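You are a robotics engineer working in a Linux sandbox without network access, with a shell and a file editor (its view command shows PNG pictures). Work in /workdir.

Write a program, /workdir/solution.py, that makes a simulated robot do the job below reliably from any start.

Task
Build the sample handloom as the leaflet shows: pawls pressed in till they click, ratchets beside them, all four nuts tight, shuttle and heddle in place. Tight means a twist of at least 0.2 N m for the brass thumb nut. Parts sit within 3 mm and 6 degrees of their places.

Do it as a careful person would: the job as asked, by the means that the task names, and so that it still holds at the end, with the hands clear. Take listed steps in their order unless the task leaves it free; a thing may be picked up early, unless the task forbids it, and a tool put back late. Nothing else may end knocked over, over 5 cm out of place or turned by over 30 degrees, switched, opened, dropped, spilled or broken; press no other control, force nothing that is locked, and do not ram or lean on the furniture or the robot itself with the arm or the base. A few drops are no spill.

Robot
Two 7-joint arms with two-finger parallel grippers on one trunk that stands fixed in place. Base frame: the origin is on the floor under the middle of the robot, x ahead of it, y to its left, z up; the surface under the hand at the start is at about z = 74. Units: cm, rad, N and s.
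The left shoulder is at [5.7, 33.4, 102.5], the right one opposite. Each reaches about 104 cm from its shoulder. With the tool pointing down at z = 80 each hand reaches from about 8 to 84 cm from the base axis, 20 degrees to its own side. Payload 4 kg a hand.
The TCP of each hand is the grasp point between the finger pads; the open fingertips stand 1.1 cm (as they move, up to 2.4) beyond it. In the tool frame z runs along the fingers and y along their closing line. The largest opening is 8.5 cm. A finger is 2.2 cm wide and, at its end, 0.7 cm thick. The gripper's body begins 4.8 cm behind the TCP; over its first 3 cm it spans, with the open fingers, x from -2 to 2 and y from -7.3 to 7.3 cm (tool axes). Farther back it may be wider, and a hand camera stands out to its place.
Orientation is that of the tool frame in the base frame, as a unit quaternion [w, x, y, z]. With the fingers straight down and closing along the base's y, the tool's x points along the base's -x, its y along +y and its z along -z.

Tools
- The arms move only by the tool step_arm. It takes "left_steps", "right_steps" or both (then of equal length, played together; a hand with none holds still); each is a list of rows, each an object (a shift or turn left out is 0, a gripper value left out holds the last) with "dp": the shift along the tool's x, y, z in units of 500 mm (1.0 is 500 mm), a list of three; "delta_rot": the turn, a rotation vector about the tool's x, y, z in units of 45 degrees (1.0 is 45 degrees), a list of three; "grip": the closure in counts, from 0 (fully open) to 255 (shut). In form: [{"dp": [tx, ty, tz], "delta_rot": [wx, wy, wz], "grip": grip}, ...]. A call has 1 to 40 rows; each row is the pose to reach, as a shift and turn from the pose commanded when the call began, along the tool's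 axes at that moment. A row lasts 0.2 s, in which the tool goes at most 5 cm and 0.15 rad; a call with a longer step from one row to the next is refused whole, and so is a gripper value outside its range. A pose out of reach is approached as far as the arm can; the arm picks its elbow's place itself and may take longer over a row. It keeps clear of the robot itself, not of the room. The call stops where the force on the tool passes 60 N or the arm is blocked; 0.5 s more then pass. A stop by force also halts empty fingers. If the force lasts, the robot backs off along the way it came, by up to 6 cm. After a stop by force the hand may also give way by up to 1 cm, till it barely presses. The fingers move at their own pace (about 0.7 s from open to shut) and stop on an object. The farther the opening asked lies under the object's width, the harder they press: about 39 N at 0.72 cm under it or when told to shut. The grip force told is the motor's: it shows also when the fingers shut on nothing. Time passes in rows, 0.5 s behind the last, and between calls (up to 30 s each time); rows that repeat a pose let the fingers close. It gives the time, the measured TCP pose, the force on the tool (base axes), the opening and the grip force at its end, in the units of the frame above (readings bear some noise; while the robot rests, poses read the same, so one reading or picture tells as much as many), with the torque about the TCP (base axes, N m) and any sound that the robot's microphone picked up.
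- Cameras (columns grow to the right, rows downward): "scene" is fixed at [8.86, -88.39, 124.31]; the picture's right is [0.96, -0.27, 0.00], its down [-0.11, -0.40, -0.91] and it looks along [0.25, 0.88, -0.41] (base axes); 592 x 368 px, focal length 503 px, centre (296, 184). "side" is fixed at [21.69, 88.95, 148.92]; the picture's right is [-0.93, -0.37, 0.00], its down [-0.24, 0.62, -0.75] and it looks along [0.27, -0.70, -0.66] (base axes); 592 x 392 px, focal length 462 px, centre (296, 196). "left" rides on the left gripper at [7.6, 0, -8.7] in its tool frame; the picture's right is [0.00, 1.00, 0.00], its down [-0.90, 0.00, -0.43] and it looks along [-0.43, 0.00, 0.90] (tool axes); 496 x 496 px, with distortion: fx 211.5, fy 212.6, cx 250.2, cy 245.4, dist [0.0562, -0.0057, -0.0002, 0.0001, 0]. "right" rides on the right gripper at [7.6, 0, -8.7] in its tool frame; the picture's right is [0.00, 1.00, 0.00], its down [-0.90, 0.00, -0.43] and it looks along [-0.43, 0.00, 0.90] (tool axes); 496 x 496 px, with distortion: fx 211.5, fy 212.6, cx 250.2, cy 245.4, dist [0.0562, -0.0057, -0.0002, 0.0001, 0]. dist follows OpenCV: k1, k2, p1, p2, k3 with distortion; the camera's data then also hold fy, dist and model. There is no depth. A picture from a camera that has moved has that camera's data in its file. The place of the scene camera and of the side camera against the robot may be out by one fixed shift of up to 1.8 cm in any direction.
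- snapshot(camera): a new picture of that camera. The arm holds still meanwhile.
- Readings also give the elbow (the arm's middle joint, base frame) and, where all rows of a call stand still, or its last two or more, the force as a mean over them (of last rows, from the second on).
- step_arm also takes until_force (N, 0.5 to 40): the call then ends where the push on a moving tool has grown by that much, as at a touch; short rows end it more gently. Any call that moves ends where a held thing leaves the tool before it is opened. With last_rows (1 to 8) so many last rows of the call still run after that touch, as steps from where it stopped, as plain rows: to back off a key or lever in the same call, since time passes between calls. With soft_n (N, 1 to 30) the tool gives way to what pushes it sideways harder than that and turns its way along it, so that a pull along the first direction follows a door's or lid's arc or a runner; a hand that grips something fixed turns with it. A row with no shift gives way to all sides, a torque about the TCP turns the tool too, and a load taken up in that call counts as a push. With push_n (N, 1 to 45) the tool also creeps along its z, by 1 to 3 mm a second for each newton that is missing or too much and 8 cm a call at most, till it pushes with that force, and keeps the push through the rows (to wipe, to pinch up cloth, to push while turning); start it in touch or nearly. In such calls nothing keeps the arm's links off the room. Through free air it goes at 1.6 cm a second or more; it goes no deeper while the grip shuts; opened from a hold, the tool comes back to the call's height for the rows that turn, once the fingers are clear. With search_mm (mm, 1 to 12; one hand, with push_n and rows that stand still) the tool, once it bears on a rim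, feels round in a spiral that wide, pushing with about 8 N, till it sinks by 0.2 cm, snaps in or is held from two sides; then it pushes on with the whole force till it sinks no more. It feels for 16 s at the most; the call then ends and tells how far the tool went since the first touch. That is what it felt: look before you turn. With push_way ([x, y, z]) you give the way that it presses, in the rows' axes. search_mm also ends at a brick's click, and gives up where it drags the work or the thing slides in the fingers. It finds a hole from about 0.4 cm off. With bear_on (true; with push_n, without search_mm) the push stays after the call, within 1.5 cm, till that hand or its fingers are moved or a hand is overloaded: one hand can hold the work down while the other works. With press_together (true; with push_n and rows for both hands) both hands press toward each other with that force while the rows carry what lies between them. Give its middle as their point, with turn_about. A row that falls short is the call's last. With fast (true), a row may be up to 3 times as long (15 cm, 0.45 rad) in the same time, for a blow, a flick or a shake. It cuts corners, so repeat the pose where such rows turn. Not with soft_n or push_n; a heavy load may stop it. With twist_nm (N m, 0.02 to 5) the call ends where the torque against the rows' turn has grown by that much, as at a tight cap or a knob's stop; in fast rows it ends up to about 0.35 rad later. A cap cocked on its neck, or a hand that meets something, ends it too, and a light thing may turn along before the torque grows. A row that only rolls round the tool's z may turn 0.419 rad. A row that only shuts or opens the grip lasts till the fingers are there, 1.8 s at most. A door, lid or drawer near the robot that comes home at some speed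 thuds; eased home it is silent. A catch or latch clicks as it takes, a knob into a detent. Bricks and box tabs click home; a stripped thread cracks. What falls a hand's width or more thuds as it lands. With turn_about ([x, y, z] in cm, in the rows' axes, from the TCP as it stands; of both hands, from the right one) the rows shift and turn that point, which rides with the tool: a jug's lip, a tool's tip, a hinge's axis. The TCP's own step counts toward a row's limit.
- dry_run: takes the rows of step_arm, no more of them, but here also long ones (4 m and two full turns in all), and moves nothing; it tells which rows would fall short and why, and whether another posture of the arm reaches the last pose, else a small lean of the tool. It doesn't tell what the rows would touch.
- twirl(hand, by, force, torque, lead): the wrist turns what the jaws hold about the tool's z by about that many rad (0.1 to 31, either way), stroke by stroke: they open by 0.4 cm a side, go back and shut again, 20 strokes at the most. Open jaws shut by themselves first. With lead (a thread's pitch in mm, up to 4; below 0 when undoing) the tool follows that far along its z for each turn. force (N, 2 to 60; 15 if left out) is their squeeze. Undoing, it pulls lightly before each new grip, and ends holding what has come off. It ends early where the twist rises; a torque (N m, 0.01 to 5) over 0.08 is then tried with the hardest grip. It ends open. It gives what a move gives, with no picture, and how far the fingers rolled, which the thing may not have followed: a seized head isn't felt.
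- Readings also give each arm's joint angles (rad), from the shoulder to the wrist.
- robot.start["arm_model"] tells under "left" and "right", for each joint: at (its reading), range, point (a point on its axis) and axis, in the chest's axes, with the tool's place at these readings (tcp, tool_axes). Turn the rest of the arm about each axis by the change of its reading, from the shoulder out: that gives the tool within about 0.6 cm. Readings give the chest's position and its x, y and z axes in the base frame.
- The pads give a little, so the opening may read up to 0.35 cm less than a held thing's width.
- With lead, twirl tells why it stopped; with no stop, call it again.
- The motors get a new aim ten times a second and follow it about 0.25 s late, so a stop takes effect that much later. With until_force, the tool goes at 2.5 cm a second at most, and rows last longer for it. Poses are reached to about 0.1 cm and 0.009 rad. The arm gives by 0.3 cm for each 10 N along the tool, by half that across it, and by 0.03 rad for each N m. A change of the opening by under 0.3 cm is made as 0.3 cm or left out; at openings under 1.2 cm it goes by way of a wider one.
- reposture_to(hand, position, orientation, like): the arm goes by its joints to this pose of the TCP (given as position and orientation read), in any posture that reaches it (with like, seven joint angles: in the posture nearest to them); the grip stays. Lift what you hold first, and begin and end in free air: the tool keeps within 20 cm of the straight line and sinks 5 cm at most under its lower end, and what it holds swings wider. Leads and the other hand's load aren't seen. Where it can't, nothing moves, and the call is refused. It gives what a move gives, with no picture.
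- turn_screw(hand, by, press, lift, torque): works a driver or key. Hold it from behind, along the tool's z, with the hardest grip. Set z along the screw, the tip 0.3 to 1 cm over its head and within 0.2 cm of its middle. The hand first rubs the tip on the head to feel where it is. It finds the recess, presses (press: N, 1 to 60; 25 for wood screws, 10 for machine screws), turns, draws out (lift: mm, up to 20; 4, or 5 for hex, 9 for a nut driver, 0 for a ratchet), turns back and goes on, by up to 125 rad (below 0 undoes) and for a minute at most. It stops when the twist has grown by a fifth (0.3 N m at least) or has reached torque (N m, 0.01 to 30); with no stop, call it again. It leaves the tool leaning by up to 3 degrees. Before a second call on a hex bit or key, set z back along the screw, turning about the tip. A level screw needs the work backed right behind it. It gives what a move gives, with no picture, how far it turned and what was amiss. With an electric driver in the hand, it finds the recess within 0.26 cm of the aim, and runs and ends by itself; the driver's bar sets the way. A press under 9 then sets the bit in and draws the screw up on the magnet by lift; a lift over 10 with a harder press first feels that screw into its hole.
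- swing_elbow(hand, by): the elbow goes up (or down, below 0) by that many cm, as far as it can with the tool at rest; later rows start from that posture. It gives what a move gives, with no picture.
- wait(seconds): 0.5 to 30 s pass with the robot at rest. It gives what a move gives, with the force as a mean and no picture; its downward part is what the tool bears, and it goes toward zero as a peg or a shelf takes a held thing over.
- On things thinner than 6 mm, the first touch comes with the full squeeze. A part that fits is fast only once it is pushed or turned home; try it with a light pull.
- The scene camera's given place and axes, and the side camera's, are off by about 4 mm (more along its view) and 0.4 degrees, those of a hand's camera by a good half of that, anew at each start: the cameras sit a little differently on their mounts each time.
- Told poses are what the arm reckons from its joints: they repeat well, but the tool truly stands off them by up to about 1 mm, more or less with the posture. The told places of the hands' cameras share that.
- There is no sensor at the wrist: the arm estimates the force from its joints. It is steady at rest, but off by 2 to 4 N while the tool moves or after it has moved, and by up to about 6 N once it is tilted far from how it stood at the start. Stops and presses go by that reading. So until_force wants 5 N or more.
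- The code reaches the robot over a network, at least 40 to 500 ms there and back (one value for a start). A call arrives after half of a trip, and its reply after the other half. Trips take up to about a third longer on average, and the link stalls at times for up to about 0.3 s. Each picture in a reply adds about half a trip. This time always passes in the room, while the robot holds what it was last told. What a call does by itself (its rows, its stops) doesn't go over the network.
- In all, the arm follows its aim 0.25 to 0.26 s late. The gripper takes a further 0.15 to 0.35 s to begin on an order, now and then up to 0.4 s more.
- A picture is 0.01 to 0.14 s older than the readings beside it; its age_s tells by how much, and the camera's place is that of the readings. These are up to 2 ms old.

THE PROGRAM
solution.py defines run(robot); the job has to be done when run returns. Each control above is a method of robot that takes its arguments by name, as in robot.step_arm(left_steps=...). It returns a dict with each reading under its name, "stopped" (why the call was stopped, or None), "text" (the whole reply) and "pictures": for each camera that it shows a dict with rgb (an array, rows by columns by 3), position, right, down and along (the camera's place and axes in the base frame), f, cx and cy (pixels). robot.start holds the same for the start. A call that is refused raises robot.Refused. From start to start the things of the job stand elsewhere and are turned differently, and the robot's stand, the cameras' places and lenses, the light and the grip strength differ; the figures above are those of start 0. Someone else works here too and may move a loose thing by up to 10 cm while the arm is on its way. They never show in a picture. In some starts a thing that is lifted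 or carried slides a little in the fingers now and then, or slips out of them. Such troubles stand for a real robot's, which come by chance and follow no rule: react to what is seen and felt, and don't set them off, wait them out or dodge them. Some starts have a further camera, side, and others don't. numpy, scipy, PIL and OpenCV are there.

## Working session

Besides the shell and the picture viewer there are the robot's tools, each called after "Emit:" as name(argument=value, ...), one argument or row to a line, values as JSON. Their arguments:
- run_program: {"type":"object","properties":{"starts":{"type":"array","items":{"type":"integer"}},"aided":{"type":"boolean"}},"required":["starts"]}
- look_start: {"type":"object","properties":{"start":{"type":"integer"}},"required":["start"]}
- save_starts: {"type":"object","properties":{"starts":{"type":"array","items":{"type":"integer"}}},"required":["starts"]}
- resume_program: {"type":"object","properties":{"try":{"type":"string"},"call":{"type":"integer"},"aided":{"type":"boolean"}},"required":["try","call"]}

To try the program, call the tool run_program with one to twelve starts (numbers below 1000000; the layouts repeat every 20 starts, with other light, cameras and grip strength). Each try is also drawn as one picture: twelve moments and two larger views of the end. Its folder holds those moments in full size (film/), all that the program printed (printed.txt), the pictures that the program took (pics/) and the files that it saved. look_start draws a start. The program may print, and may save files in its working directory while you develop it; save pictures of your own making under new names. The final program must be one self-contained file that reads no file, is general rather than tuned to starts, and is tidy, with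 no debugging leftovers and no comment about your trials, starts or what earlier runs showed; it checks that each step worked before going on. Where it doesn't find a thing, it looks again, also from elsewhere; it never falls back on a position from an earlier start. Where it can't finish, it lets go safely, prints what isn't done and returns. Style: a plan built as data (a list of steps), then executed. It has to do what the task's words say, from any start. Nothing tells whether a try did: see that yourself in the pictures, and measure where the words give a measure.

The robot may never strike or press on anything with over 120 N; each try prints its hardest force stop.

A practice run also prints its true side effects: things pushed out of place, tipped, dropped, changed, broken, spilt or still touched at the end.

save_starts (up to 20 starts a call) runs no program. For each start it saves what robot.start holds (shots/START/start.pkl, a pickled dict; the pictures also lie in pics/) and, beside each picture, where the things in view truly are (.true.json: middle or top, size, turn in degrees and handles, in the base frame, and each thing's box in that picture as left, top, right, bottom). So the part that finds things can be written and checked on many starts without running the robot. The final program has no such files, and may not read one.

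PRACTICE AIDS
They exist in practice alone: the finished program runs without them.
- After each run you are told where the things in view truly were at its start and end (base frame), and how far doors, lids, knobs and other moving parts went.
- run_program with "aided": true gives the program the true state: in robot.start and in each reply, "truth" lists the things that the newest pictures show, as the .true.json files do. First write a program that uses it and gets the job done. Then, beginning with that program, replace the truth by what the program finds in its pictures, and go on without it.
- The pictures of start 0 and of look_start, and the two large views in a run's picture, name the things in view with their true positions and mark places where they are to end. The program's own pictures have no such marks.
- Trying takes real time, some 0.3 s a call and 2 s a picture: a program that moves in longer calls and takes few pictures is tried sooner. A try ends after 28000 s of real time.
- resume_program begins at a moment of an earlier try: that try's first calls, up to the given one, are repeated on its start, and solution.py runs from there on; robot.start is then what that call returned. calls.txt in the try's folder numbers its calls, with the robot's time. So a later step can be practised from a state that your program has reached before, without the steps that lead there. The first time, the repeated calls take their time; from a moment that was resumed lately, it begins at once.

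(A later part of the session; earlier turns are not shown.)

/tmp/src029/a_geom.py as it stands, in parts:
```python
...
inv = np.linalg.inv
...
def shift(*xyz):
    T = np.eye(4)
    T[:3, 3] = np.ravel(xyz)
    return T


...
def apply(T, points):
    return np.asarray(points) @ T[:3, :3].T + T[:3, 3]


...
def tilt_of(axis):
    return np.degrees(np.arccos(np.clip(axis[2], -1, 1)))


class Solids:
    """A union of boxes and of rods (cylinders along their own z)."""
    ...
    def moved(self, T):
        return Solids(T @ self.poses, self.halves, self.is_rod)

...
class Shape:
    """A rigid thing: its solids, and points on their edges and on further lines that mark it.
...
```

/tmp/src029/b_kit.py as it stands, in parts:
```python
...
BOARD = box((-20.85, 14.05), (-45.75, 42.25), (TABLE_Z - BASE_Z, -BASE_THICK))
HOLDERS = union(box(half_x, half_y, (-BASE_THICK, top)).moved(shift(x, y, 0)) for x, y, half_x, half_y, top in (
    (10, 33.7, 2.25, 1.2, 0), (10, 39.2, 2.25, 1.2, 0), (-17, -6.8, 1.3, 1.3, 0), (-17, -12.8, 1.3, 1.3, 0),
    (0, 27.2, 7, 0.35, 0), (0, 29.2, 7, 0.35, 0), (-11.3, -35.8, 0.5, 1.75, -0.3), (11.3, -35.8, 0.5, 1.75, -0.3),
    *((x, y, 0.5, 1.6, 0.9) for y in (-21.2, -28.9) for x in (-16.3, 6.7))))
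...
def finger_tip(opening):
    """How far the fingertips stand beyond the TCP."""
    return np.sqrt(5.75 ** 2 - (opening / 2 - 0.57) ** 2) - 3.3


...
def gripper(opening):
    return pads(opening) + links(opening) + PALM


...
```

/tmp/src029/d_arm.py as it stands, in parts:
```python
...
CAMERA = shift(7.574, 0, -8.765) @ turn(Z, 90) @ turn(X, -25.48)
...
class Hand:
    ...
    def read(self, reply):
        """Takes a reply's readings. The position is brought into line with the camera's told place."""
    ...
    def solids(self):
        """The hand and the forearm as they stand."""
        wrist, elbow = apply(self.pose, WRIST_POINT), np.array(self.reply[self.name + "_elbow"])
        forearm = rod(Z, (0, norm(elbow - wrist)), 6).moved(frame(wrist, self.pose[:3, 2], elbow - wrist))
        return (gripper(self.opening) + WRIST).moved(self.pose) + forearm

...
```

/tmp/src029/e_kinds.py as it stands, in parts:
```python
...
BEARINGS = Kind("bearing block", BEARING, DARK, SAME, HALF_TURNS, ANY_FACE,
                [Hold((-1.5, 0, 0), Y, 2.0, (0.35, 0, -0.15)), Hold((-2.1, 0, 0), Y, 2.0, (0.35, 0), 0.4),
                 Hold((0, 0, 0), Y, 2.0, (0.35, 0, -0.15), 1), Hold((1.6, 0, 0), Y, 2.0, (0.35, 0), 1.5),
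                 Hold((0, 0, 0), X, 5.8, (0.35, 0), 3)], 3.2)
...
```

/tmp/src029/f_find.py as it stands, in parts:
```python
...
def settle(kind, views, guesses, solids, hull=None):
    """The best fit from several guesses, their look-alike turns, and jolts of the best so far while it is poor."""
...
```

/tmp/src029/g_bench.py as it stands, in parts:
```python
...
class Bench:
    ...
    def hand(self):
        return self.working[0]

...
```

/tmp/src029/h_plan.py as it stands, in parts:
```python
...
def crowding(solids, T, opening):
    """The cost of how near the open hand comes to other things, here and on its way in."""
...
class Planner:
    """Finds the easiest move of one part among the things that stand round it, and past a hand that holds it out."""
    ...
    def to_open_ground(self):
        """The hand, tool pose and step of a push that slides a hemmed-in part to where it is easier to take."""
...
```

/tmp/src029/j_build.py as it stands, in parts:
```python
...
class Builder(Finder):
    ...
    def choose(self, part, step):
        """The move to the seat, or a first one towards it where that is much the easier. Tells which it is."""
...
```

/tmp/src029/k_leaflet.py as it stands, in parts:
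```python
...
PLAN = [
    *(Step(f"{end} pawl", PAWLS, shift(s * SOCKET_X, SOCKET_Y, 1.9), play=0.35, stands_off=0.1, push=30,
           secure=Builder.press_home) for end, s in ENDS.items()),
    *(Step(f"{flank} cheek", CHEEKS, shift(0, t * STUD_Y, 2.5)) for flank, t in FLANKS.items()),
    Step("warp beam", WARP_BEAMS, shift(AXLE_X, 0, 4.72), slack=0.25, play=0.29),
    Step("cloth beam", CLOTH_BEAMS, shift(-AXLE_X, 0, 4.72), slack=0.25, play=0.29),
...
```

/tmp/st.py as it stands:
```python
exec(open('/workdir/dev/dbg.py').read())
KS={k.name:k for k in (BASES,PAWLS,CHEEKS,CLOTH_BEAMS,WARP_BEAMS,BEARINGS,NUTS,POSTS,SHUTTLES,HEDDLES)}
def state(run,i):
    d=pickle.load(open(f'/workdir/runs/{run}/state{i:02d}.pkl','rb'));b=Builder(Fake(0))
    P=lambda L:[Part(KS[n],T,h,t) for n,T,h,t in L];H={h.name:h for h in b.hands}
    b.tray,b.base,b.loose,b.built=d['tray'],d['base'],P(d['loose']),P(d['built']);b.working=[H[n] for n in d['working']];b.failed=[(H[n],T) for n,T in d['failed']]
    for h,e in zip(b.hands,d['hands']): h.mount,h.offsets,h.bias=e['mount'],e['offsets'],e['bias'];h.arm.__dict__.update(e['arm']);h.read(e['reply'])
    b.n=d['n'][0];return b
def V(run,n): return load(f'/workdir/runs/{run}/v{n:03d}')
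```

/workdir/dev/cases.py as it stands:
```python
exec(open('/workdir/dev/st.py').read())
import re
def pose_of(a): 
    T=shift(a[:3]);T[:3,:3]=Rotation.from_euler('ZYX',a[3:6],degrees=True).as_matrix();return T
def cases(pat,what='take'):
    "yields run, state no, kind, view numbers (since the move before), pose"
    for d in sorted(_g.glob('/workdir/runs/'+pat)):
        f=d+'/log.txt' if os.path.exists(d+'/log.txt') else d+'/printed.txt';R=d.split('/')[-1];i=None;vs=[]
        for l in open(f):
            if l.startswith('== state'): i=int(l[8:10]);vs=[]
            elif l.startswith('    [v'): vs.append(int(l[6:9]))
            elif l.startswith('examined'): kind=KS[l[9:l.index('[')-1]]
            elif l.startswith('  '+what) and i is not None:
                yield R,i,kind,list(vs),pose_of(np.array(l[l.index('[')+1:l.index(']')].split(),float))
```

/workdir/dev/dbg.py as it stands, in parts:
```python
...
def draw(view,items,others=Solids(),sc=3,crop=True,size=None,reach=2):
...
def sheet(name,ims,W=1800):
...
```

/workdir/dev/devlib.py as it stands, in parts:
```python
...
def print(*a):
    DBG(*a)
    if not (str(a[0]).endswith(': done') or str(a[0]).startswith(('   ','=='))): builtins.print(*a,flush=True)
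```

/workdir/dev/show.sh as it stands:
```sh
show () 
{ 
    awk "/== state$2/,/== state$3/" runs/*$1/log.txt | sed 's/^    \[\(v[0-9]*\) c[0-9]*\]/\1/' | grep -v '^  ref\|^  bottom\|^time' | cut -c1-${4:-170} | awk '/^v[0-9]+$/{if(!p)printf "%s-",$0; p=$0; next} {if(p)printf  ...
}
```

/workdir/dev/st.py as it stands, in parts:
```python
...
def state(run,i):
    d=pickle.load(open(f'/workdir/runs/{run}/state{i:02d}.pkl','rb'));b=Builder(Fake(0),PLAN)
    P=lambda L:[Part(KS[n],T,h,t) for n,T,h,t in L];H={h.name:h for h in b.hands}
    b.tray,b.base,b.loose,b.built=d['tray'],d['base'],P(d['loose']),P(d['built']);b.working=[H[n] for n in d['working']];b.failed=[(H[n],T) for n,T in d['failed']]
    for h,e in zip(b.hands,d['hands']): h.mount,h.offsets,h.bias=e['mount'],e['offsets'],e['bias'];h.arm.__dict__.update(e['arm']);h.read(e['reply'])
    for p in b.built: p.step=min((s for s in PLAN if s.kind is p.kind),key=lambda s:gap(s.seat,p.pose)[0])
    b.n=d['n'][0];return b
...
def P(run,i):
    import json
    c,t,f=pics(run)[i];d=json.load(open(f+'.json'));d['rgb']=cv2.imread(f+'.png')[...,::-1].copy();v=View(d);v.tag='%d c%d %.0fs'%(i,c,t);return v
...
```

View /workdir/v/a.png

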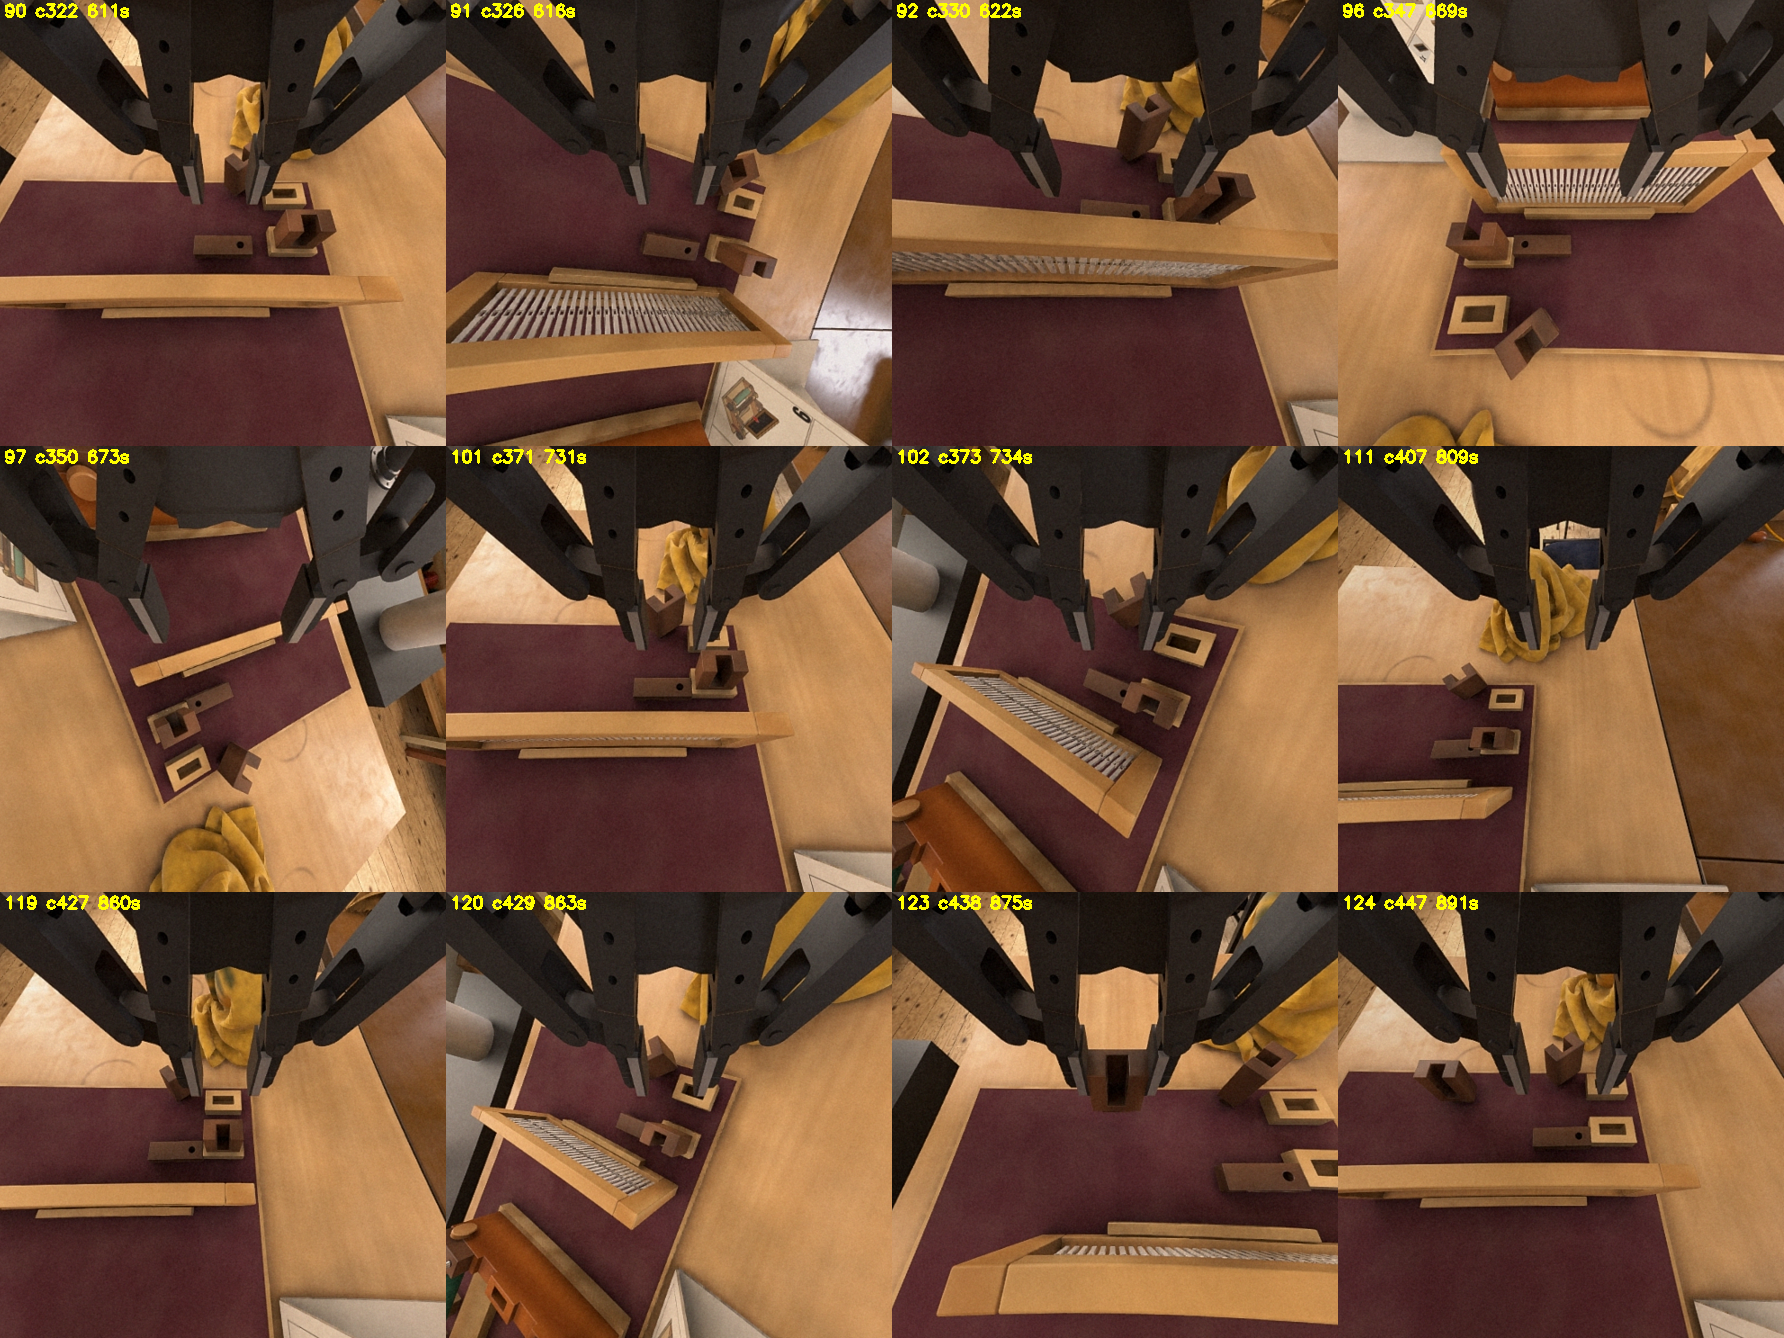

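```bash
cd /workdir; for d in runs/*; do n=${d##*start}; n=${n%%[!0-9]*}; if [ $((n%20)) = 11 ]; then echo $d $(ls $d | grep -c state) $(cat $d/log.txt $d/printed.txt 2>/dev/null | grep -c "squarely\|no hand"); fi; done; cat dev/t_choice.py; cat dev/fake.py | head -50
```

```text
runs/020_start51 18 0
runs/025_start151 18 0
runs/029_start211 0 7
exec(open('/workdir/dev/st.py').read())
# the choice made at saved states: t_choice.py PATTERN i j ...
for d in sorted(_g.glob('/workdir/runs/'+sys.argv[1])):
    R=d.split('/')[-1];out=[]
    for i in map(int,sys.argv[2:]):
        b=state(R,i);step=PLAN[i];p=b.next_part(step);m,direct=b.choose(p,step)
        if m.hand is None: out.append('NONE');continue
        h=m.grasp.hold;bite=finger_tip(h.width)-apply(inv(m.grasp.tool),h.point)[2]
        out.append('%s%s%.1f(%s w%.0f b%.2f l%d)'%(m.hand.name[0],'' if direct else '*',m.cost,'' if p.kind is step.kind else p.kind.name,h.width,bite,tilt_of(-(m.start@m.approach)[:3,2])))
    print(R[-3:],' '.join(out),flush=True)
import json,glob
class Sim:
    "kinematic stand-in"
    class Refused(Exception): pass
    def __init__(s,k):
        s.start=d=pickle.load(open(f'/workdir/shots/{k}/start.pkl','rb'));s.t=0;s.h={};s.n=dict(rep=0,pic=0,short=0)
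        tr={}
        for f in glob.glob(f'/workdir/shots/{k}/pics/*.true.json'):
            for t in json.load(open(f))['things']: tr[(t['name'],tuple(t['centre']))]=t
        d['truth']=list(tr.values())
        for n in ('left','right'):
            H=Hand(s,n);s.h[n]=dict(arm=H.arm,q=H.joints,T=H.arm.forward(H.joints)[0],w=8.5)
        s.start={**d,**s.reply()}
    def reply(s,stopped=None,**k):
        r=dict(stopped=stopped,text='',time_s=round(s.t,1),**k)
        for n,h in s.h.items():
            x,y,z,w=Rotation.from_matrix(h['T'][:3,:3]).as_quat()
            r.update({n+'_position':list(h['T'][:3,3]),n+'_orientation':[w,x,y,z],n+'_joint angles':list(h['q']),n+'_grip_width':h['w'],n+'_wrist_force':[0,0,0],n+'_elbow':list(h['arm'].forward(h['q'])[1][3])})
        return r
    def moved(s,n,k): return None
    def gripped(s,n,w): s.h[n]['w']=w
    def step_arm(s,left_steps=None,right_steps=None,**k):
        n='left' if left_steps else 'right';h=s.h[n];T0=P=h['T'];rows=left_steps or right_steps;assert len(rows)<=40;s.t+=0.8
        for r in rows:
            T=T0@shift(np.array(r['dp'])*50)@spin(np.array(r['delta_rot'])*np.pi/4);d,a=gap(P,T);assert d<=5 and a<=8.6,(d,a);P=T
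            if 'grip' in r: s.gripped(n,8.5*(1-r['grip']/255))
            q=h['arm'].solve(T,h['q']);s.t+=0.2
            if q is None or (q<h['arm'].limits[:,0]).any() or (q>h['arm'].limits[:,1]).any(): s.n['short']+=1;continue
            h['q'],h['T']=q,T
            st=s.moved(n,k)
            if st: return s.reply(st)
        return s.reply()
    def reposture_to(s,hand,position,orientation,like):
        h=s.h[hand];w,x,y,z=orientation;T=shift(position)@spin(Rotation.from_quat([x,y,z,w]).as_rotvec());q=h['arm'].solve(T,like);s.t+=10;s.n['rep']+=1
        if q is None: raise s.Refused()
        h['q'],h['T']=q,T;s.moved(hand,{});return s.reply()
    def snapshot(s,camera):
        T=s.h[camera]['T']@CAMERA;s.t+=0.5;s.n['pic']+=1
        return dict(pictures={camera:dict(f=211.5,fy=212.6,cx=250.2,cy=245.4,dist=(0.0562,-0.0057),rgb=np.zeros((496,496,3),np.uint8),position=T[:3,3],down=T[:3,1],along=T[:3,2])})
```

```bash
cd /workdir; source dev/show.sh; show 025_start151 09 10 170 | head -14; show 020_start51 09 10 170 | head -8; cat > /tmp/t.py <<'E'
exec(open('/workdir/dev/cases.py').read())
b=state('025_start151',9);step=PLAN[9]
for p in b.loose: print(p.kind.name,ypr(p.pose))
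p=[p for p in b.loose if p.kind is BEARINGS][0]
def desc(m,d):
    if m.hand is None: return 'NONE'
    h=m.grasp.hold;bite=finger_tip(h.width)-apply(inv(m.grasp.tool),h.point)[2]
    T=m.start@m.approach
    pl=Planner(b,p)
    return '%s%s%.1f(w%.0f at %s b%.2f open %.1f lean%d crowd %.1f) %s'%(m.hand.name[0],'' if d else '*',m.cost,h.width,h.point,bite,m.opening,tilt_of(-T[:3,2]),crowding(pl.solids,T,m.opening),ypr(T))
print(desc(*b.choose(p,step)))
# refit from the pictures of 211
R='029_start211'
vs=[P(R,i) for i in (90,91)]
for v in vs: v.blockers=gripper(2.8).moved(v.told@inv(CAMERA))
f=settle(BEARINGS,vs,[p.pose],b.solids(p));print(ypr(f.pose),f.support)
p.pose=f.pose;print(desc(*b.choose(p,step)))
for i in (92,):
    print('tool',ypr(P(R,i).told@inv(CAMERA)))
vs=[P(R,i) for i in (96,97)]
f=settle(BEARINGS,vs,[shift(1.4,0,0)@p.pose],b.solids(p));print(ypr(f.pose),f.support)
p.pose=f.pose;print(desc(*b.choose(p,step)))
h,T,s=Planner(b,p).to_open_ground();print(h.name,ypr(T),s)
sheet('a',[draw(P(R,i),[(Shape(HOLDERS),b.tray),(Shape(BOARD),b.tray)],Solids(),sc=2,crop=False,size=590) for i in (90,92,96,101,111,124)])
E
OMP_NUM_THREADS=1 python3 -W ignore /tmp/t.py
```

```text
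== state09 at call 352
v103-v104 examined bearing block [47.38 30.46 75.42 179.84 0 0] 0.79 2
move front right bearing block left True 5.60 [47.16 30.46 77.65 -90.16 0 -170] [34.96 -14.46 84.36 -91.19 0 -180] (0 0 0) 7.20
v105-v105   take left [47.37 30.47 75.46 179.76 0 0] by [0.01 -0.01 0.04 -0.08 0 0] 0.60 0.24 70
front right bearing block: the bearing block is no longer where it was
v106-v108   base [44.19 -3.09 76.4 -1.26] by [0 0.06 -0.07] 0.73 2826
  confirm bearing block [0.01 -0.08 0.17] [-0.06 -0.06 -0.04] 0.71 62
  confirm bearing block [0.13 -0.96 0.49] [0.08 -0.04 0] 0.78 275
  confirm bearing block [0.04 0.32 -0.15] [-0.06 0 -0.07] 0.73 269
v109-v110 examined bearing block [47.82 30.92 77.24 145.63 0.85 177.77] 0.06 2
v111-v111 examined bearing block [49.78 30.35 76.59 -149.84 -11.28 162.75] 0.17 3
found bearing block [42.84 35.17 75.42 171.1 0.6 2.94] 0.80
A bearing block is no longer where it was.
v112-v113 examined bearing block [42.88 35.17 75.39 171.24 0.01 0] 0.84 2
== state09 at call 414
  unwind left [28.13 24.94 82.98 -91.59 -34.9 158.36] [28.03 24.9 82.09 -90 -35 156]
  unwind left [28.11 24.94 82.97 -91.45 -35.24 158.13] [28.03 24.9 82.09 -90 -35 156]
  unwind left [28.18 24.98 82.93 -91.25 -35.26 158.33] [28.03 24.9 82.09 -90 -35 156]
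front right bearing block: the left arm finds no way
v142-v144   base [44.26 -2.57 76.4 0.45] by [-0.05 0 0.21] 0.64 2776
  unwind left [28.03 24.93 82.95 -91.46 -35.06 158.31] [28.03 24.9 82.09 -90 -35 156]
  unwind left [28.09 25 82.91 -91.22 -34.84 158.25] [28.03 24.9 82.09 -90 -35 156]
shuttle [ 44.38 -38.41  76.32  89.98  -0.    -0.  ]
thumb nut [ 48.84 -44.89  75.59   0.    -0.     0.  ]
thumb nut [ 42.84 -44.89  75.58  -0.     0.    -0.  ]
thumb nut [ 56.62 -44.28  75.56   0.    -0.    -0.  ]
thumb nut [ 36.84 -44.9   75.56  -0.     0.    -0.  ]
heddle [44.3  25.57 79.14 90.1   0.12  0.03]
bearing block [  47.37   30.48   75.46 -179.87    0.01    0.  ]
heddle block [  49.49   38.17   77.46 -141.2    -0.01    0.02]
heddle block [54.3  31.07 77.64 -0.07  0.01 -0.01]
l5.7(w6 at (0, 0, 0) b0.00 open 7.2 lean10 crowd 0.4) [  47.15   30.48   77.4   -89.87   -0.   -169.99]
[ 47.89  30.4   75.56 179.89   0.     0.01] 0.7841468207367741
l7.2(w6 at (0, 0, 0) b0.00 open 6.6 lean10 crowd 1.6) [  47.68   30.4    77.5   -90.11   -0.01 -170.  ]
tool [  46.68   30.23   81.43  -90.35   -0.18 -170.01]
[ 49.3   30.23  75.81 179.62  -0.    -0.  ] 0.803377022722608
NONE
left [ 44.51  33.04  77.55  60.     0.   160.  ] [ 4.33 -2.5   0.  ]
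```

View /workdir/v/a.png

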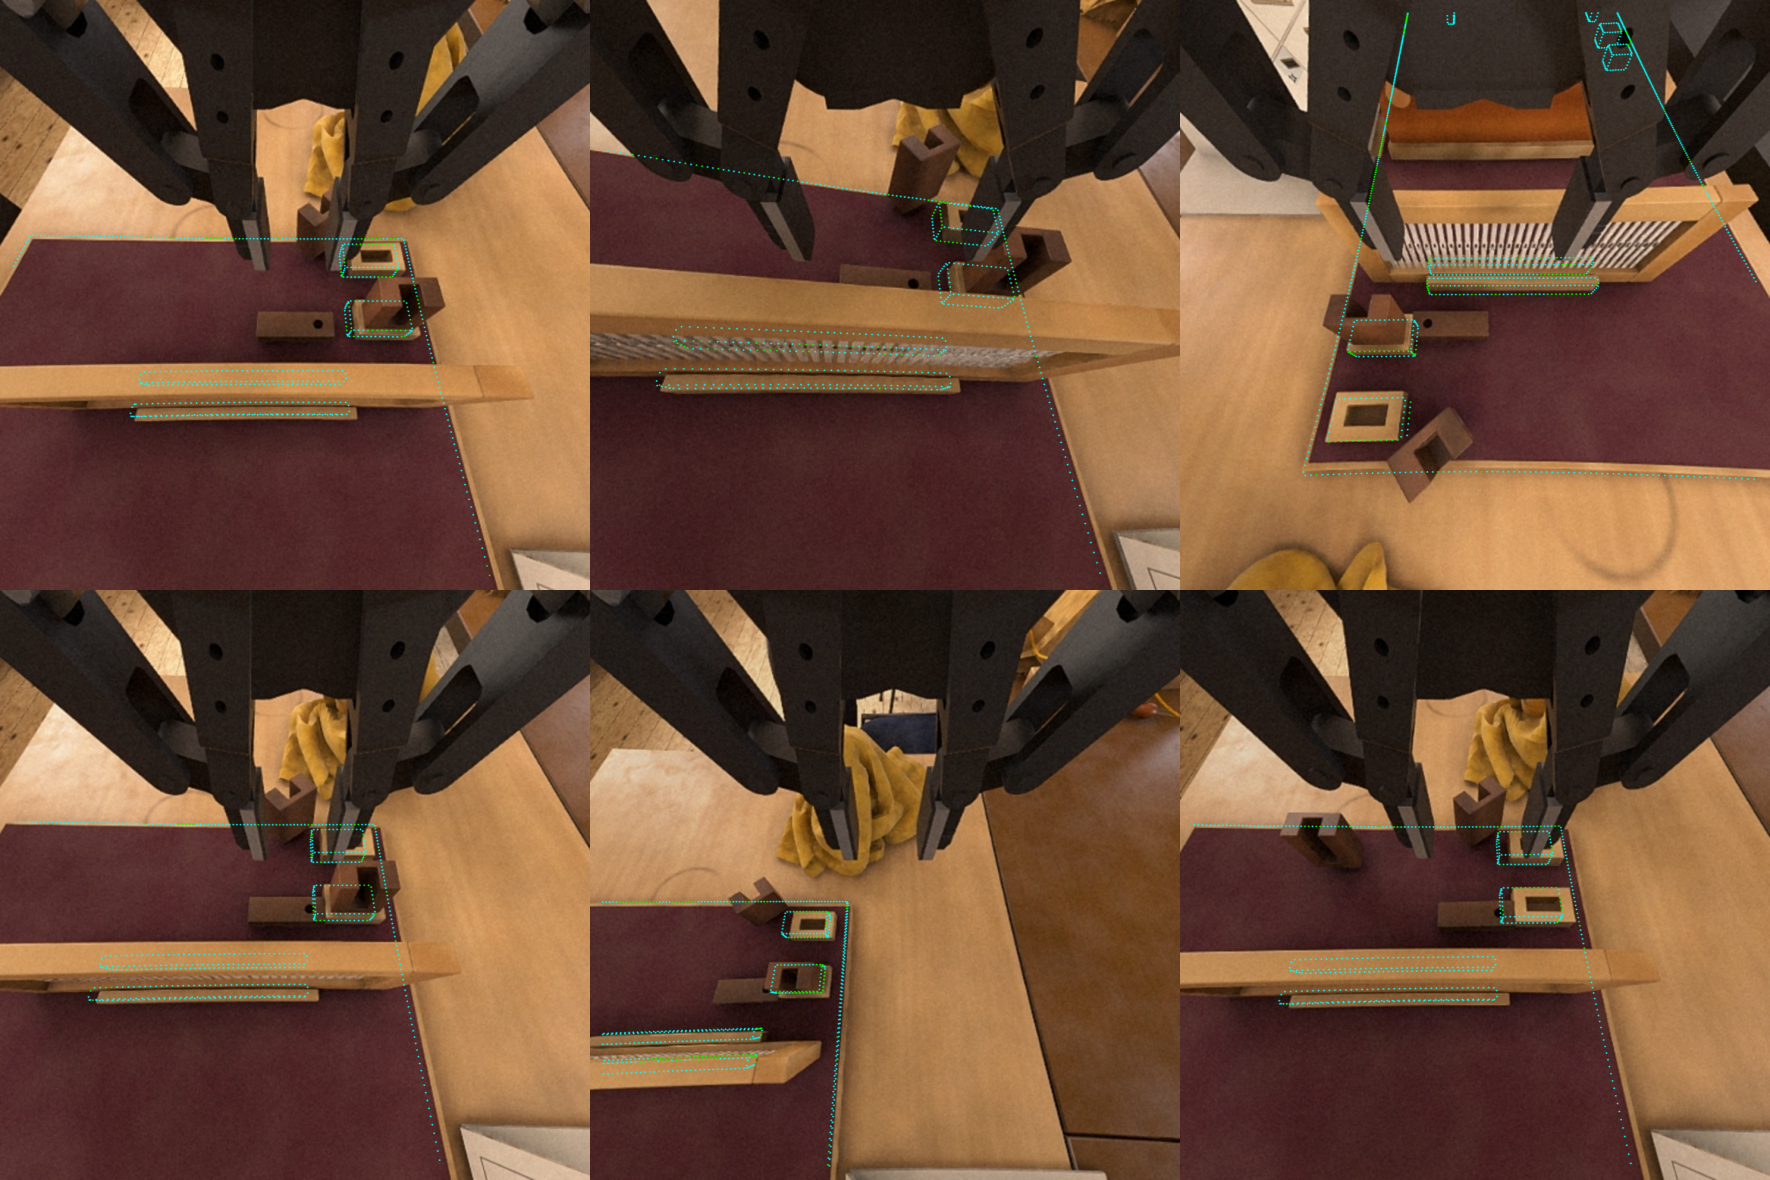

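```bash
cd /workdir; ls; ls dev; wc -l src/*; cat src/h_plan.py
```

```text
__pycache__
dev
pics
runs
shots
solution.py
src
start0
tab.py
v
ba.py
bites.py
cal7.pkl
cases.py
dbg.py
devlib.py
drill.py
drill2.py
e1.py
e10.py
e2.py
e3.py
e4.py
e5.py
e6.py
e7.py
e8.py
e9.py
exp.py
fake.py
final.sh
final_off.py
gt.py
hist.py
ins.py
leafm.py
lib0.py
log.py
m1.py
m7.pkl
m7l.pkl
m7r.pkl
mk.sh
mont.py
ortho.py
rays.txt
res.sh
show.sh
slides.py
solution_029.py
st.py
sub.py
supp.py
t_chain.py
t_choice.py
t_hunt.py
t_lean.py
t_nut.py
t_perch.py
t_sim.py
t_survey.py
t_top.py
   283 src/a_geom.py
   118 src/b_kit.py
   186 src/c_vision.py
   219 src/d_arm.py
    96 src/e_kinds.py
   253 src/f_find.py
   216 src/g_bench.py
   290 src/h_plan.py
   224 src/i_look.py
   533 src/j_build.py
    43 src/k_leaflet.py
  2461 total


# ---------------------------------------------------------------- choosing grasps

STANDOFF = 4.0
LET_GO = 0.8
PUSH_GAP = 1.7
NEVER = 1e3


@dataclass(eq=False)
class Grasp:
    """The tool's pose in a held part's frame, and the poses from which closing the fingers leads to it."""
    hold: Hold
    tool: np.ndarray
    approaches: np.ndarray
    cost: float


def overlap(kind, tool, width):
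    """How far up the pads a part reaches. The pads ride up on an edge that they hardly pass."""
    x, depth = np.mgrid[-1:1.1:0.25, 0.04:2:0.1].reshape(2, -1)
    faces = [apply(tool, np.c_[x, np.full_like(x, s * (width / 2 - 0.1)), finger_tip(width) - depth]) for s in SIDES]
    return min(depth[kind.shape.solids.distance(face) < 0].max(initial=0) for face in faces)


@functools.lru_cache(None)
def grasps_of(kind):
    """All grasps of a kind in which only the pads meet it."""
    out = []
    for hold in kind.holds:
        points, extra = hand_skin(round(hold.width + LET_GO, 1))
        pivot = shift(0, 0, finger_tip(hold.width) - 0.7)
        for side, around, (rank, bite) in itertools.product(SIDES, turns(hold.axis, 15), enumerate(hold.bites)):
            way = around[:3, :3] @ np.roll(hold.axis, 1)
            tool = frame(hold.point + way * (bite - finger_tip(hold.width)), side * hold.axis, way)
            if kind.shape.solids.room(apply(tool, points), extra) > 0.15:
                askew = [tool @ pivot @ turn(X, 10 * s) @ inv(pivot) for s in SIDES if kind is not BASES]
                askew = [T for T in askew if kind.shape.solids.room(apply(T, points), extra) > 0.08]
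                shallow = max(0, 0.64 - overlap(kind, tool, hold.width))
                out.append(Grasp(hold, tool, np.array([tool] + askew), hold.cost + 0.4 * rank + 15 * shallow))
    return out


@dataclass
class Move:
    """One hand's carrying of a part from its start to its end pose, where a taker may have it from the hand."""
    cost: float
    hand: Hand = None
    grasp: Grasp = None
    start: np.ndarray = None
    approach: np.ndarray = None
    opening: float = 0.0
    end: np.ndarray = None
    taker: Hand = None


def leaning(tools, easy, most):
    """The cost of each tool pose's lean from straight down."""
    lean = np.degrees(np.arccos(np.clip(-tools[:, 2, 2], -1, 1)))
    return np.where(lean < most, (lean / easy) ** 1.5, NEVER)


def turning(tools, T):
    """The turn from T to each tool pose, in half turns."""
    return np.arccos(np.clip((np.einsum("nij,ij->n", tools[:, :3, :3], T[:3, :3]) - 1) / 2, -1, 1)) / np.pi


def crowding(solids, T, opening):
    """The cost of how near the open hand comes to other things, here and on its way in."""
    points, extra = hand_skin(round(opening, 1))
    room = solids.room(apply(T, points[::7]), extra[::7], 0.5)
    for back in (0, 2, STANDOFF):
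        if room < 0.06:
            break
        room = min(room, solids.room(apply(T @ shift(0, 0, -back), points), extra, 0.5))
    return NEVER if room < 0.06 else 8 * max(0, 0.33 - room)


class Planner:
    """Finds the easiest move of one part among the things that stand round it, and past a hand that holds it out."""

    def __init__(self, bench, part, *ignored, hands=None, holder=Solids()):
        self.bench, self.part, self.solids = bench, part, bench.solids(part, *ignored)
        self.hands, self.holder, self.known = hands or bench.hands, holder, {}

    def strain(self, hand, T, rise):
        """The cost for an arm of holding the tool here, and of coming down to it."""
        joints = hand.arm.posture(T, 0.08)
        ways_in = [shift(0, 0, rise + 0.5) @ T] + [T @ shift(0, 0, -STANDOFF)] * int(tilt_of(-T[:3, 2]) > 3)
        if joints is None or any(hand.arm.posture(way, 0.08) is None for way in ways_in):
            return NEVER
        stretch = 3 * max(0, 0.7 - joints[3]) + 2 * max(0, 0.4 - hand.arm.margin(joints))
        return stretch + 1.5 * self.bench.failures_at(hand, T)

    def stance(self, hand, T, openings, rise, solids):
        """The cost of a tool pose with the best of the openings, and that opening."""
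        if not hand.arm.spans(T):
            return NEVER, None
        key = np.round(T + 1e-4, 2).tobytes(), openings, rise
            self.known[key] = min((crowding(solids, T, opening) + 0.3 * rank, opening)
                                  for rank, opening in enumerate(openings))
        cost, opening = self.known[key]
        if cost < NEVER and (hand, key) not in self.known:
            self.known[hand, key] = cost + self.strain(hand, T, rise)
        return self.known.get((hand, key), NEVER), opening

    def easiest(self, hand, tools, costs, openings, rise, limit, beside=Solids()):
        """Which of the tool poses is cheapest, given what each costs at the least."""
        best, solids = (limit, None, None), self.solids + beside
        for i in np.argsort(costs):
            if costs[i] >= best[0] - 0.05:
                break
            cost, opening = self.stance(hand, tools[i], openings, rise, solids)
            if costs[i] + cost < best[0]:
                best = costs[i] + cost, i, opening
        return best

    def best_move(self, ends=None, end_costs=0, entry=0, easy=30, most=56, limit=25):
        """The cheapest move to one of the end poses, where the tool may lean easily and at most by so many degrees.

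        Without end poses, the cheapest way just to take the part.
        """
        kind, best = self.part.kind, Move(limit)
        if ends is not None and not len(ends):
            return best
        starts, options = self.part.pose @ np.array(kind.twins), []
        for grasp in grasps_of(kind):
            picks = (starts[None] @ grasp.approaches[:, None]).reshape(-1, 4, 4)
            first = leaning(picks, 30, 62) + 1.5 * (np.arange(len(picks)) >= len(starts))
            second = np.zeros(1) if ends is None else leaning(ends @ grasp.tool, easy, most) + end_costs
            options.append((grasp.cost + first.min() + second.min(), grasp, picks, first, second))
        for least, grasp, picks, first, second in sorted(options, key=lambda option: option[0]):
            if least >= best.cost - 0.05:
                break
            width = grasp.hold.width
            for hand in self.hands:
                spent = grasp.cost + 0.4 * (hand not in self.bench.working)
                cost, i, opening = self.easiest(hand, picks, first + 0.3 * turning(picks, hand.pose),
                                                (width + 1.4, width + 0.8), STANDOFF,
                                                best.cost - spent - second.min(), self.holder)
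                if i is None:
                    continue
                way, twin = divmod(i, len(starts))
                move = Move(spent + cost, hand, grasp, starts[twin], grasp.approaches[way], opening)
                if ends is not None:
                    puts = ends @ grasp.tool
                    cost, j, _ = self.easiest(hand, puts, second + 0.8 * turning(puts, picks[i]),
                                              (width + LET_GO,), entry + 1.5, best.cost - move.cost)
                    if j is None:
                        continue
                    move.cost, move.end = move.cost + cost, ends[j]
                best = move
        return best

    def can_take(self):
        return self.best_move().hand is not None

    def to_seat(self, seat, limit=25):
        kind = self.part.kind
        if kind is NUTS and tilt_of(self.part.pose[:3, 2]) > 2:
            return Move(NEVER)
        return self.best_move(seat @ np.array(kind.twins), 0, kind.entry, 15, 2 if kind is NUTS else 56, limit)

    def resting_places(self, bound_for, rests, keep_off=0):
        """Free poses on the felt that the hands at the part and at its goal can both reach, with their costs."""
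        kind, tray, here = self.part.kind, self.bench.tray, self.part.pose[:3, 3]
        spots = apply(tray, [(x, y, -BASE_THICK) for x in np.arange(-18, 12, 1.5) for y in np.arange(-42, 40, 2.0)])
        things = self.solids.floors(False)
        free = things.distance(spots + 0.5 * Z)
        costs = np.maximum(0, 5 - free) / 5 + np.maximum(0, 12 - things.distance(spots + 7 * Z)) / 8
        costs += (norm(spots - here, axis=1) + norm(spots - bound_for, axis=1)) / 120
        costs += 2 * (norm(spots - self.bench.base[:3, 3], axis=1) < 12)
        for point, weight in ((here, 0.05), (bound_for, 0.3)):
            shoulder = min((hand.arm.shoulder for hand in self.bench.hands), key=lambda at: norm(at - point))
            costs += weight * np.maximum(0, np.abs(norm((spots - shoulder)[:, :2], axis=1) - 48) - 17)
        for _, before in self.bench.failed:
            costs += 1.5 * (norm((spots - before[:3, 3])[:, :2], axis=1) < 4)
        ends, end_costs, taken = [], [], []
        for i in np.argsort(costs):
            if free[i] < 2 or norm(spots[i] - here) < keep_off or any(norm(spots[i] - other) < 6 for other in taken):
                continue
            count = len(ends)
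            for around, (rest, cost) in itertools.product(turns(Z, 30), rests):
                T = tray @ around @ rest
                T[:3, 3] = spots[i] - Z * (kind.shape.skin @ T[2, :3]).min()
                skin = apply(T, kind.shape.skin)
                on_board = BOARD.moved(tray).distance(skin * (1, 1, 0) + Z * (TABLE_Z + 0.4)).max() < -0.39
                if on_board and things.room(skin) > 1:
                    ends.append(T)
                    end_costs.append(costs[i] + cost)
            if len(ends) > count:
                taken.append(spots[i])
            if len(taken) == 9:
                break
        return np.array(ends), np.array(end_costs) - min(end_costs, default=0)

    def to_felt(self, seat):
        """A move that sets the part down the right way up, or else so that a next move can do that."""
        kind, tilt = self.part.kind, tilt_of(self.part.pose[:3, 2])
        rests = [(np.eye(4), 0)]
        if kind is NUTS:
            rests += [(turn(Y, 15 * s), 1) for s in SIDES]
        if tilt > 125:
            rests += [(rest, 2) for rest in kind.rests if abs(rest[2, 2]) < 0.5]
        elif tilt > 55 and not self.part.handled:
            rests += [(levelled(kind, shift(-self.part.pose[:3, 3]) @ self.part.pose)[0], 5)]

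        def go_on(move):
            then = Planner(self.bench, Part(kind, kind.tidied(levelled(kind, move.end)[0])), self.part)
            onward = then.to_seat(seat, 14)
            if onward.hand is None and tilt_of(then.part.pose[:3, 2]) > 55:
                onward = then.best_move(*then.resting_places(seat[:3, 3], rests[:1]), 1)
                onward.cost += 5
            return onward

        return self.first_of_two(*self.resting_places(seat[:3, 3], rests), go_on)

    def to_other_hand(self, seat):
        """A move that holds a long part out, half righted, so that the other hand can take it to its seat."""
        kind, options, middle = self.part.kind, [], self.bench.tray[:3, 3] * (1, 0.5, 0)
        offers = [shift(middle + (x, 0, 92)) @ around @ turn(kind.shape.long_axis, 45 * s)
                  for x in (-3, -10) for around in turns(Z, 22) for s in SIDES]
        for giver, taker in itertools.permutations(self.hands):
            def go_on(move):
                holder = (gripper(move.grasp.hold.width) + WRIST).moved(move.end @ move.grasp.tool)
                then = Planner(self.bench, Part(kind, move.end), self.part, hands=[taker], holder=holder)
                return then.to_seat(seat, 14)

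            ends = np.array([T for T in offers if T[1, 2] * taker.side > 0.5])
            move = Planner(self.bench, self.part, hands=[giver]).first_of_two(ends, 2 * abs(ends[:, 0, 2]), go_on)
            options.append(replace(move, taker=taker))
        return min(options, key=lambda option: option.cost)

    def first_of_two(self, ends, costs, go_on):
        """The move to one of the end poses that is cheapest together with the move that has to follow it."""
        best = Move(NEVER)
        for tried in range(60):
            move = self.best_move(ends, costs, 1)
            if move.hand is None or move.cost >= best.cost or tried > 5 and best.hand is not None:
                break
            onward = go_on(move)
            if onward.hand is not None:
                move.cost += onward.cost
                best = min(best, move, key=lambda option: option.cost)
            costs = costs + [NEVER * np.allclose(end, move.end) for end in ends]
        return best

    def fingers_behind(self, step):
        """The cost, hand and tool pose of shut fingers that stand behind the part and can push it by a step."""
        way, skin = unit(step), apply(self.part.pose, self.part.kind.shape.skin)
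        rear = skin[skin @ way < (skin @ way).min() + 0.8]
        tip = (rear if self.part.kind.shape.long_axis.any() else skin).mean(0)
        lower = min(0.6, self.solids.floors().distance(tip)[0] - 0.3)
        at_tip = frame(tip + way * ((rear @ way).min() - tip @ way - PUSH_GAP) - Z * lower, np.cross(Z, way), Z)
        tools = np.array([at_tip @ turn(Y, pitch) @ turn(X, roll) @ around @ DOWN @ shift(0, 0, -finger_tip(0))
                          for pitch, roll, around in itertools.product((0, -20, 20), (0, -20, 20), turns(Z, 90))])
        tools[:, 2, 3] += 0.5 * np.sqrt(1 - np.minimum(tools[:, 2, 2] ** 2, 1))
        costs = leaning(tools, 30, 62)
        costs += [max(crowding(self.solids, shift(share * step) @ T, 0) for share in (0.5, 1.2)) for T in tools]
        options = []
        for hand in self.hands:
            reached = np.array([hand.arm.spans(shift(1.2 * step) @ T) for T in tools])
            cost, index, _ = self.easiest(hand, tools, costs + NEVER * ~reached, (0,), STANDOFF, 25, self.part.solids())
            options += [] if index is None else [(cost, hand, tools[index])]
        return min(options, key=lambda option: option[0], default=(NEVER, None, None))

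    def to_open_ground(self):
        """The hand, tool pose and step of a push that slides a hemmed-in part to where it is easier to take."""
        kind, pose, things = self.part.kind, self.part.pose, self.solids.floors(False)
        skin, axis = apply(pose, kind.shape.skin), unit(pose[:3, :3] @ kind.shape.long_axis * (1, 1, 0))
        ways, options = [T[:3, 0] for T in turns(Z, 30)] if kind.small else [axis, -axis], []
        for way, distance in itertools.product(ways, (3, 5, 7.5)):
            step = distance * way
            tightest = min(things.room(skin + share * step, enough=0) for share in (0.3, 0.6, 1))
            jammed = min(things.room(skin), 0) - tightest
            beyond = BOARD.moved(self.bench.tray).distance(at_height(shift(step) @ pose, TABLE_Z)[:3, 3])[0]
            if jammed < 0.9 and beyond < 3:
                then = Planner(self.bench, Part(kind, shift(step) @ pose), self.part).best_move()
                options.append((then.cost + 15 * max(0, jammed - 0.15) + 0.2 * abs(distance - 5), step))
        best = NEVER, None, None, None
        for least, step in sorted(options, key=lambda option: option[0]):
            if least < best[0]:
                cost, hand, tool = self.fingers_behind(step)
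                best = min(best, (least + cost, hand, tool, step), key=lambda option: option[0])
        return best[1:]

    def out_of_the_way(self):
        return self.best_move(*self.resting_places(self.part.pose[:3, 3], [(np.eye(4), 0)], 9), 1)
```

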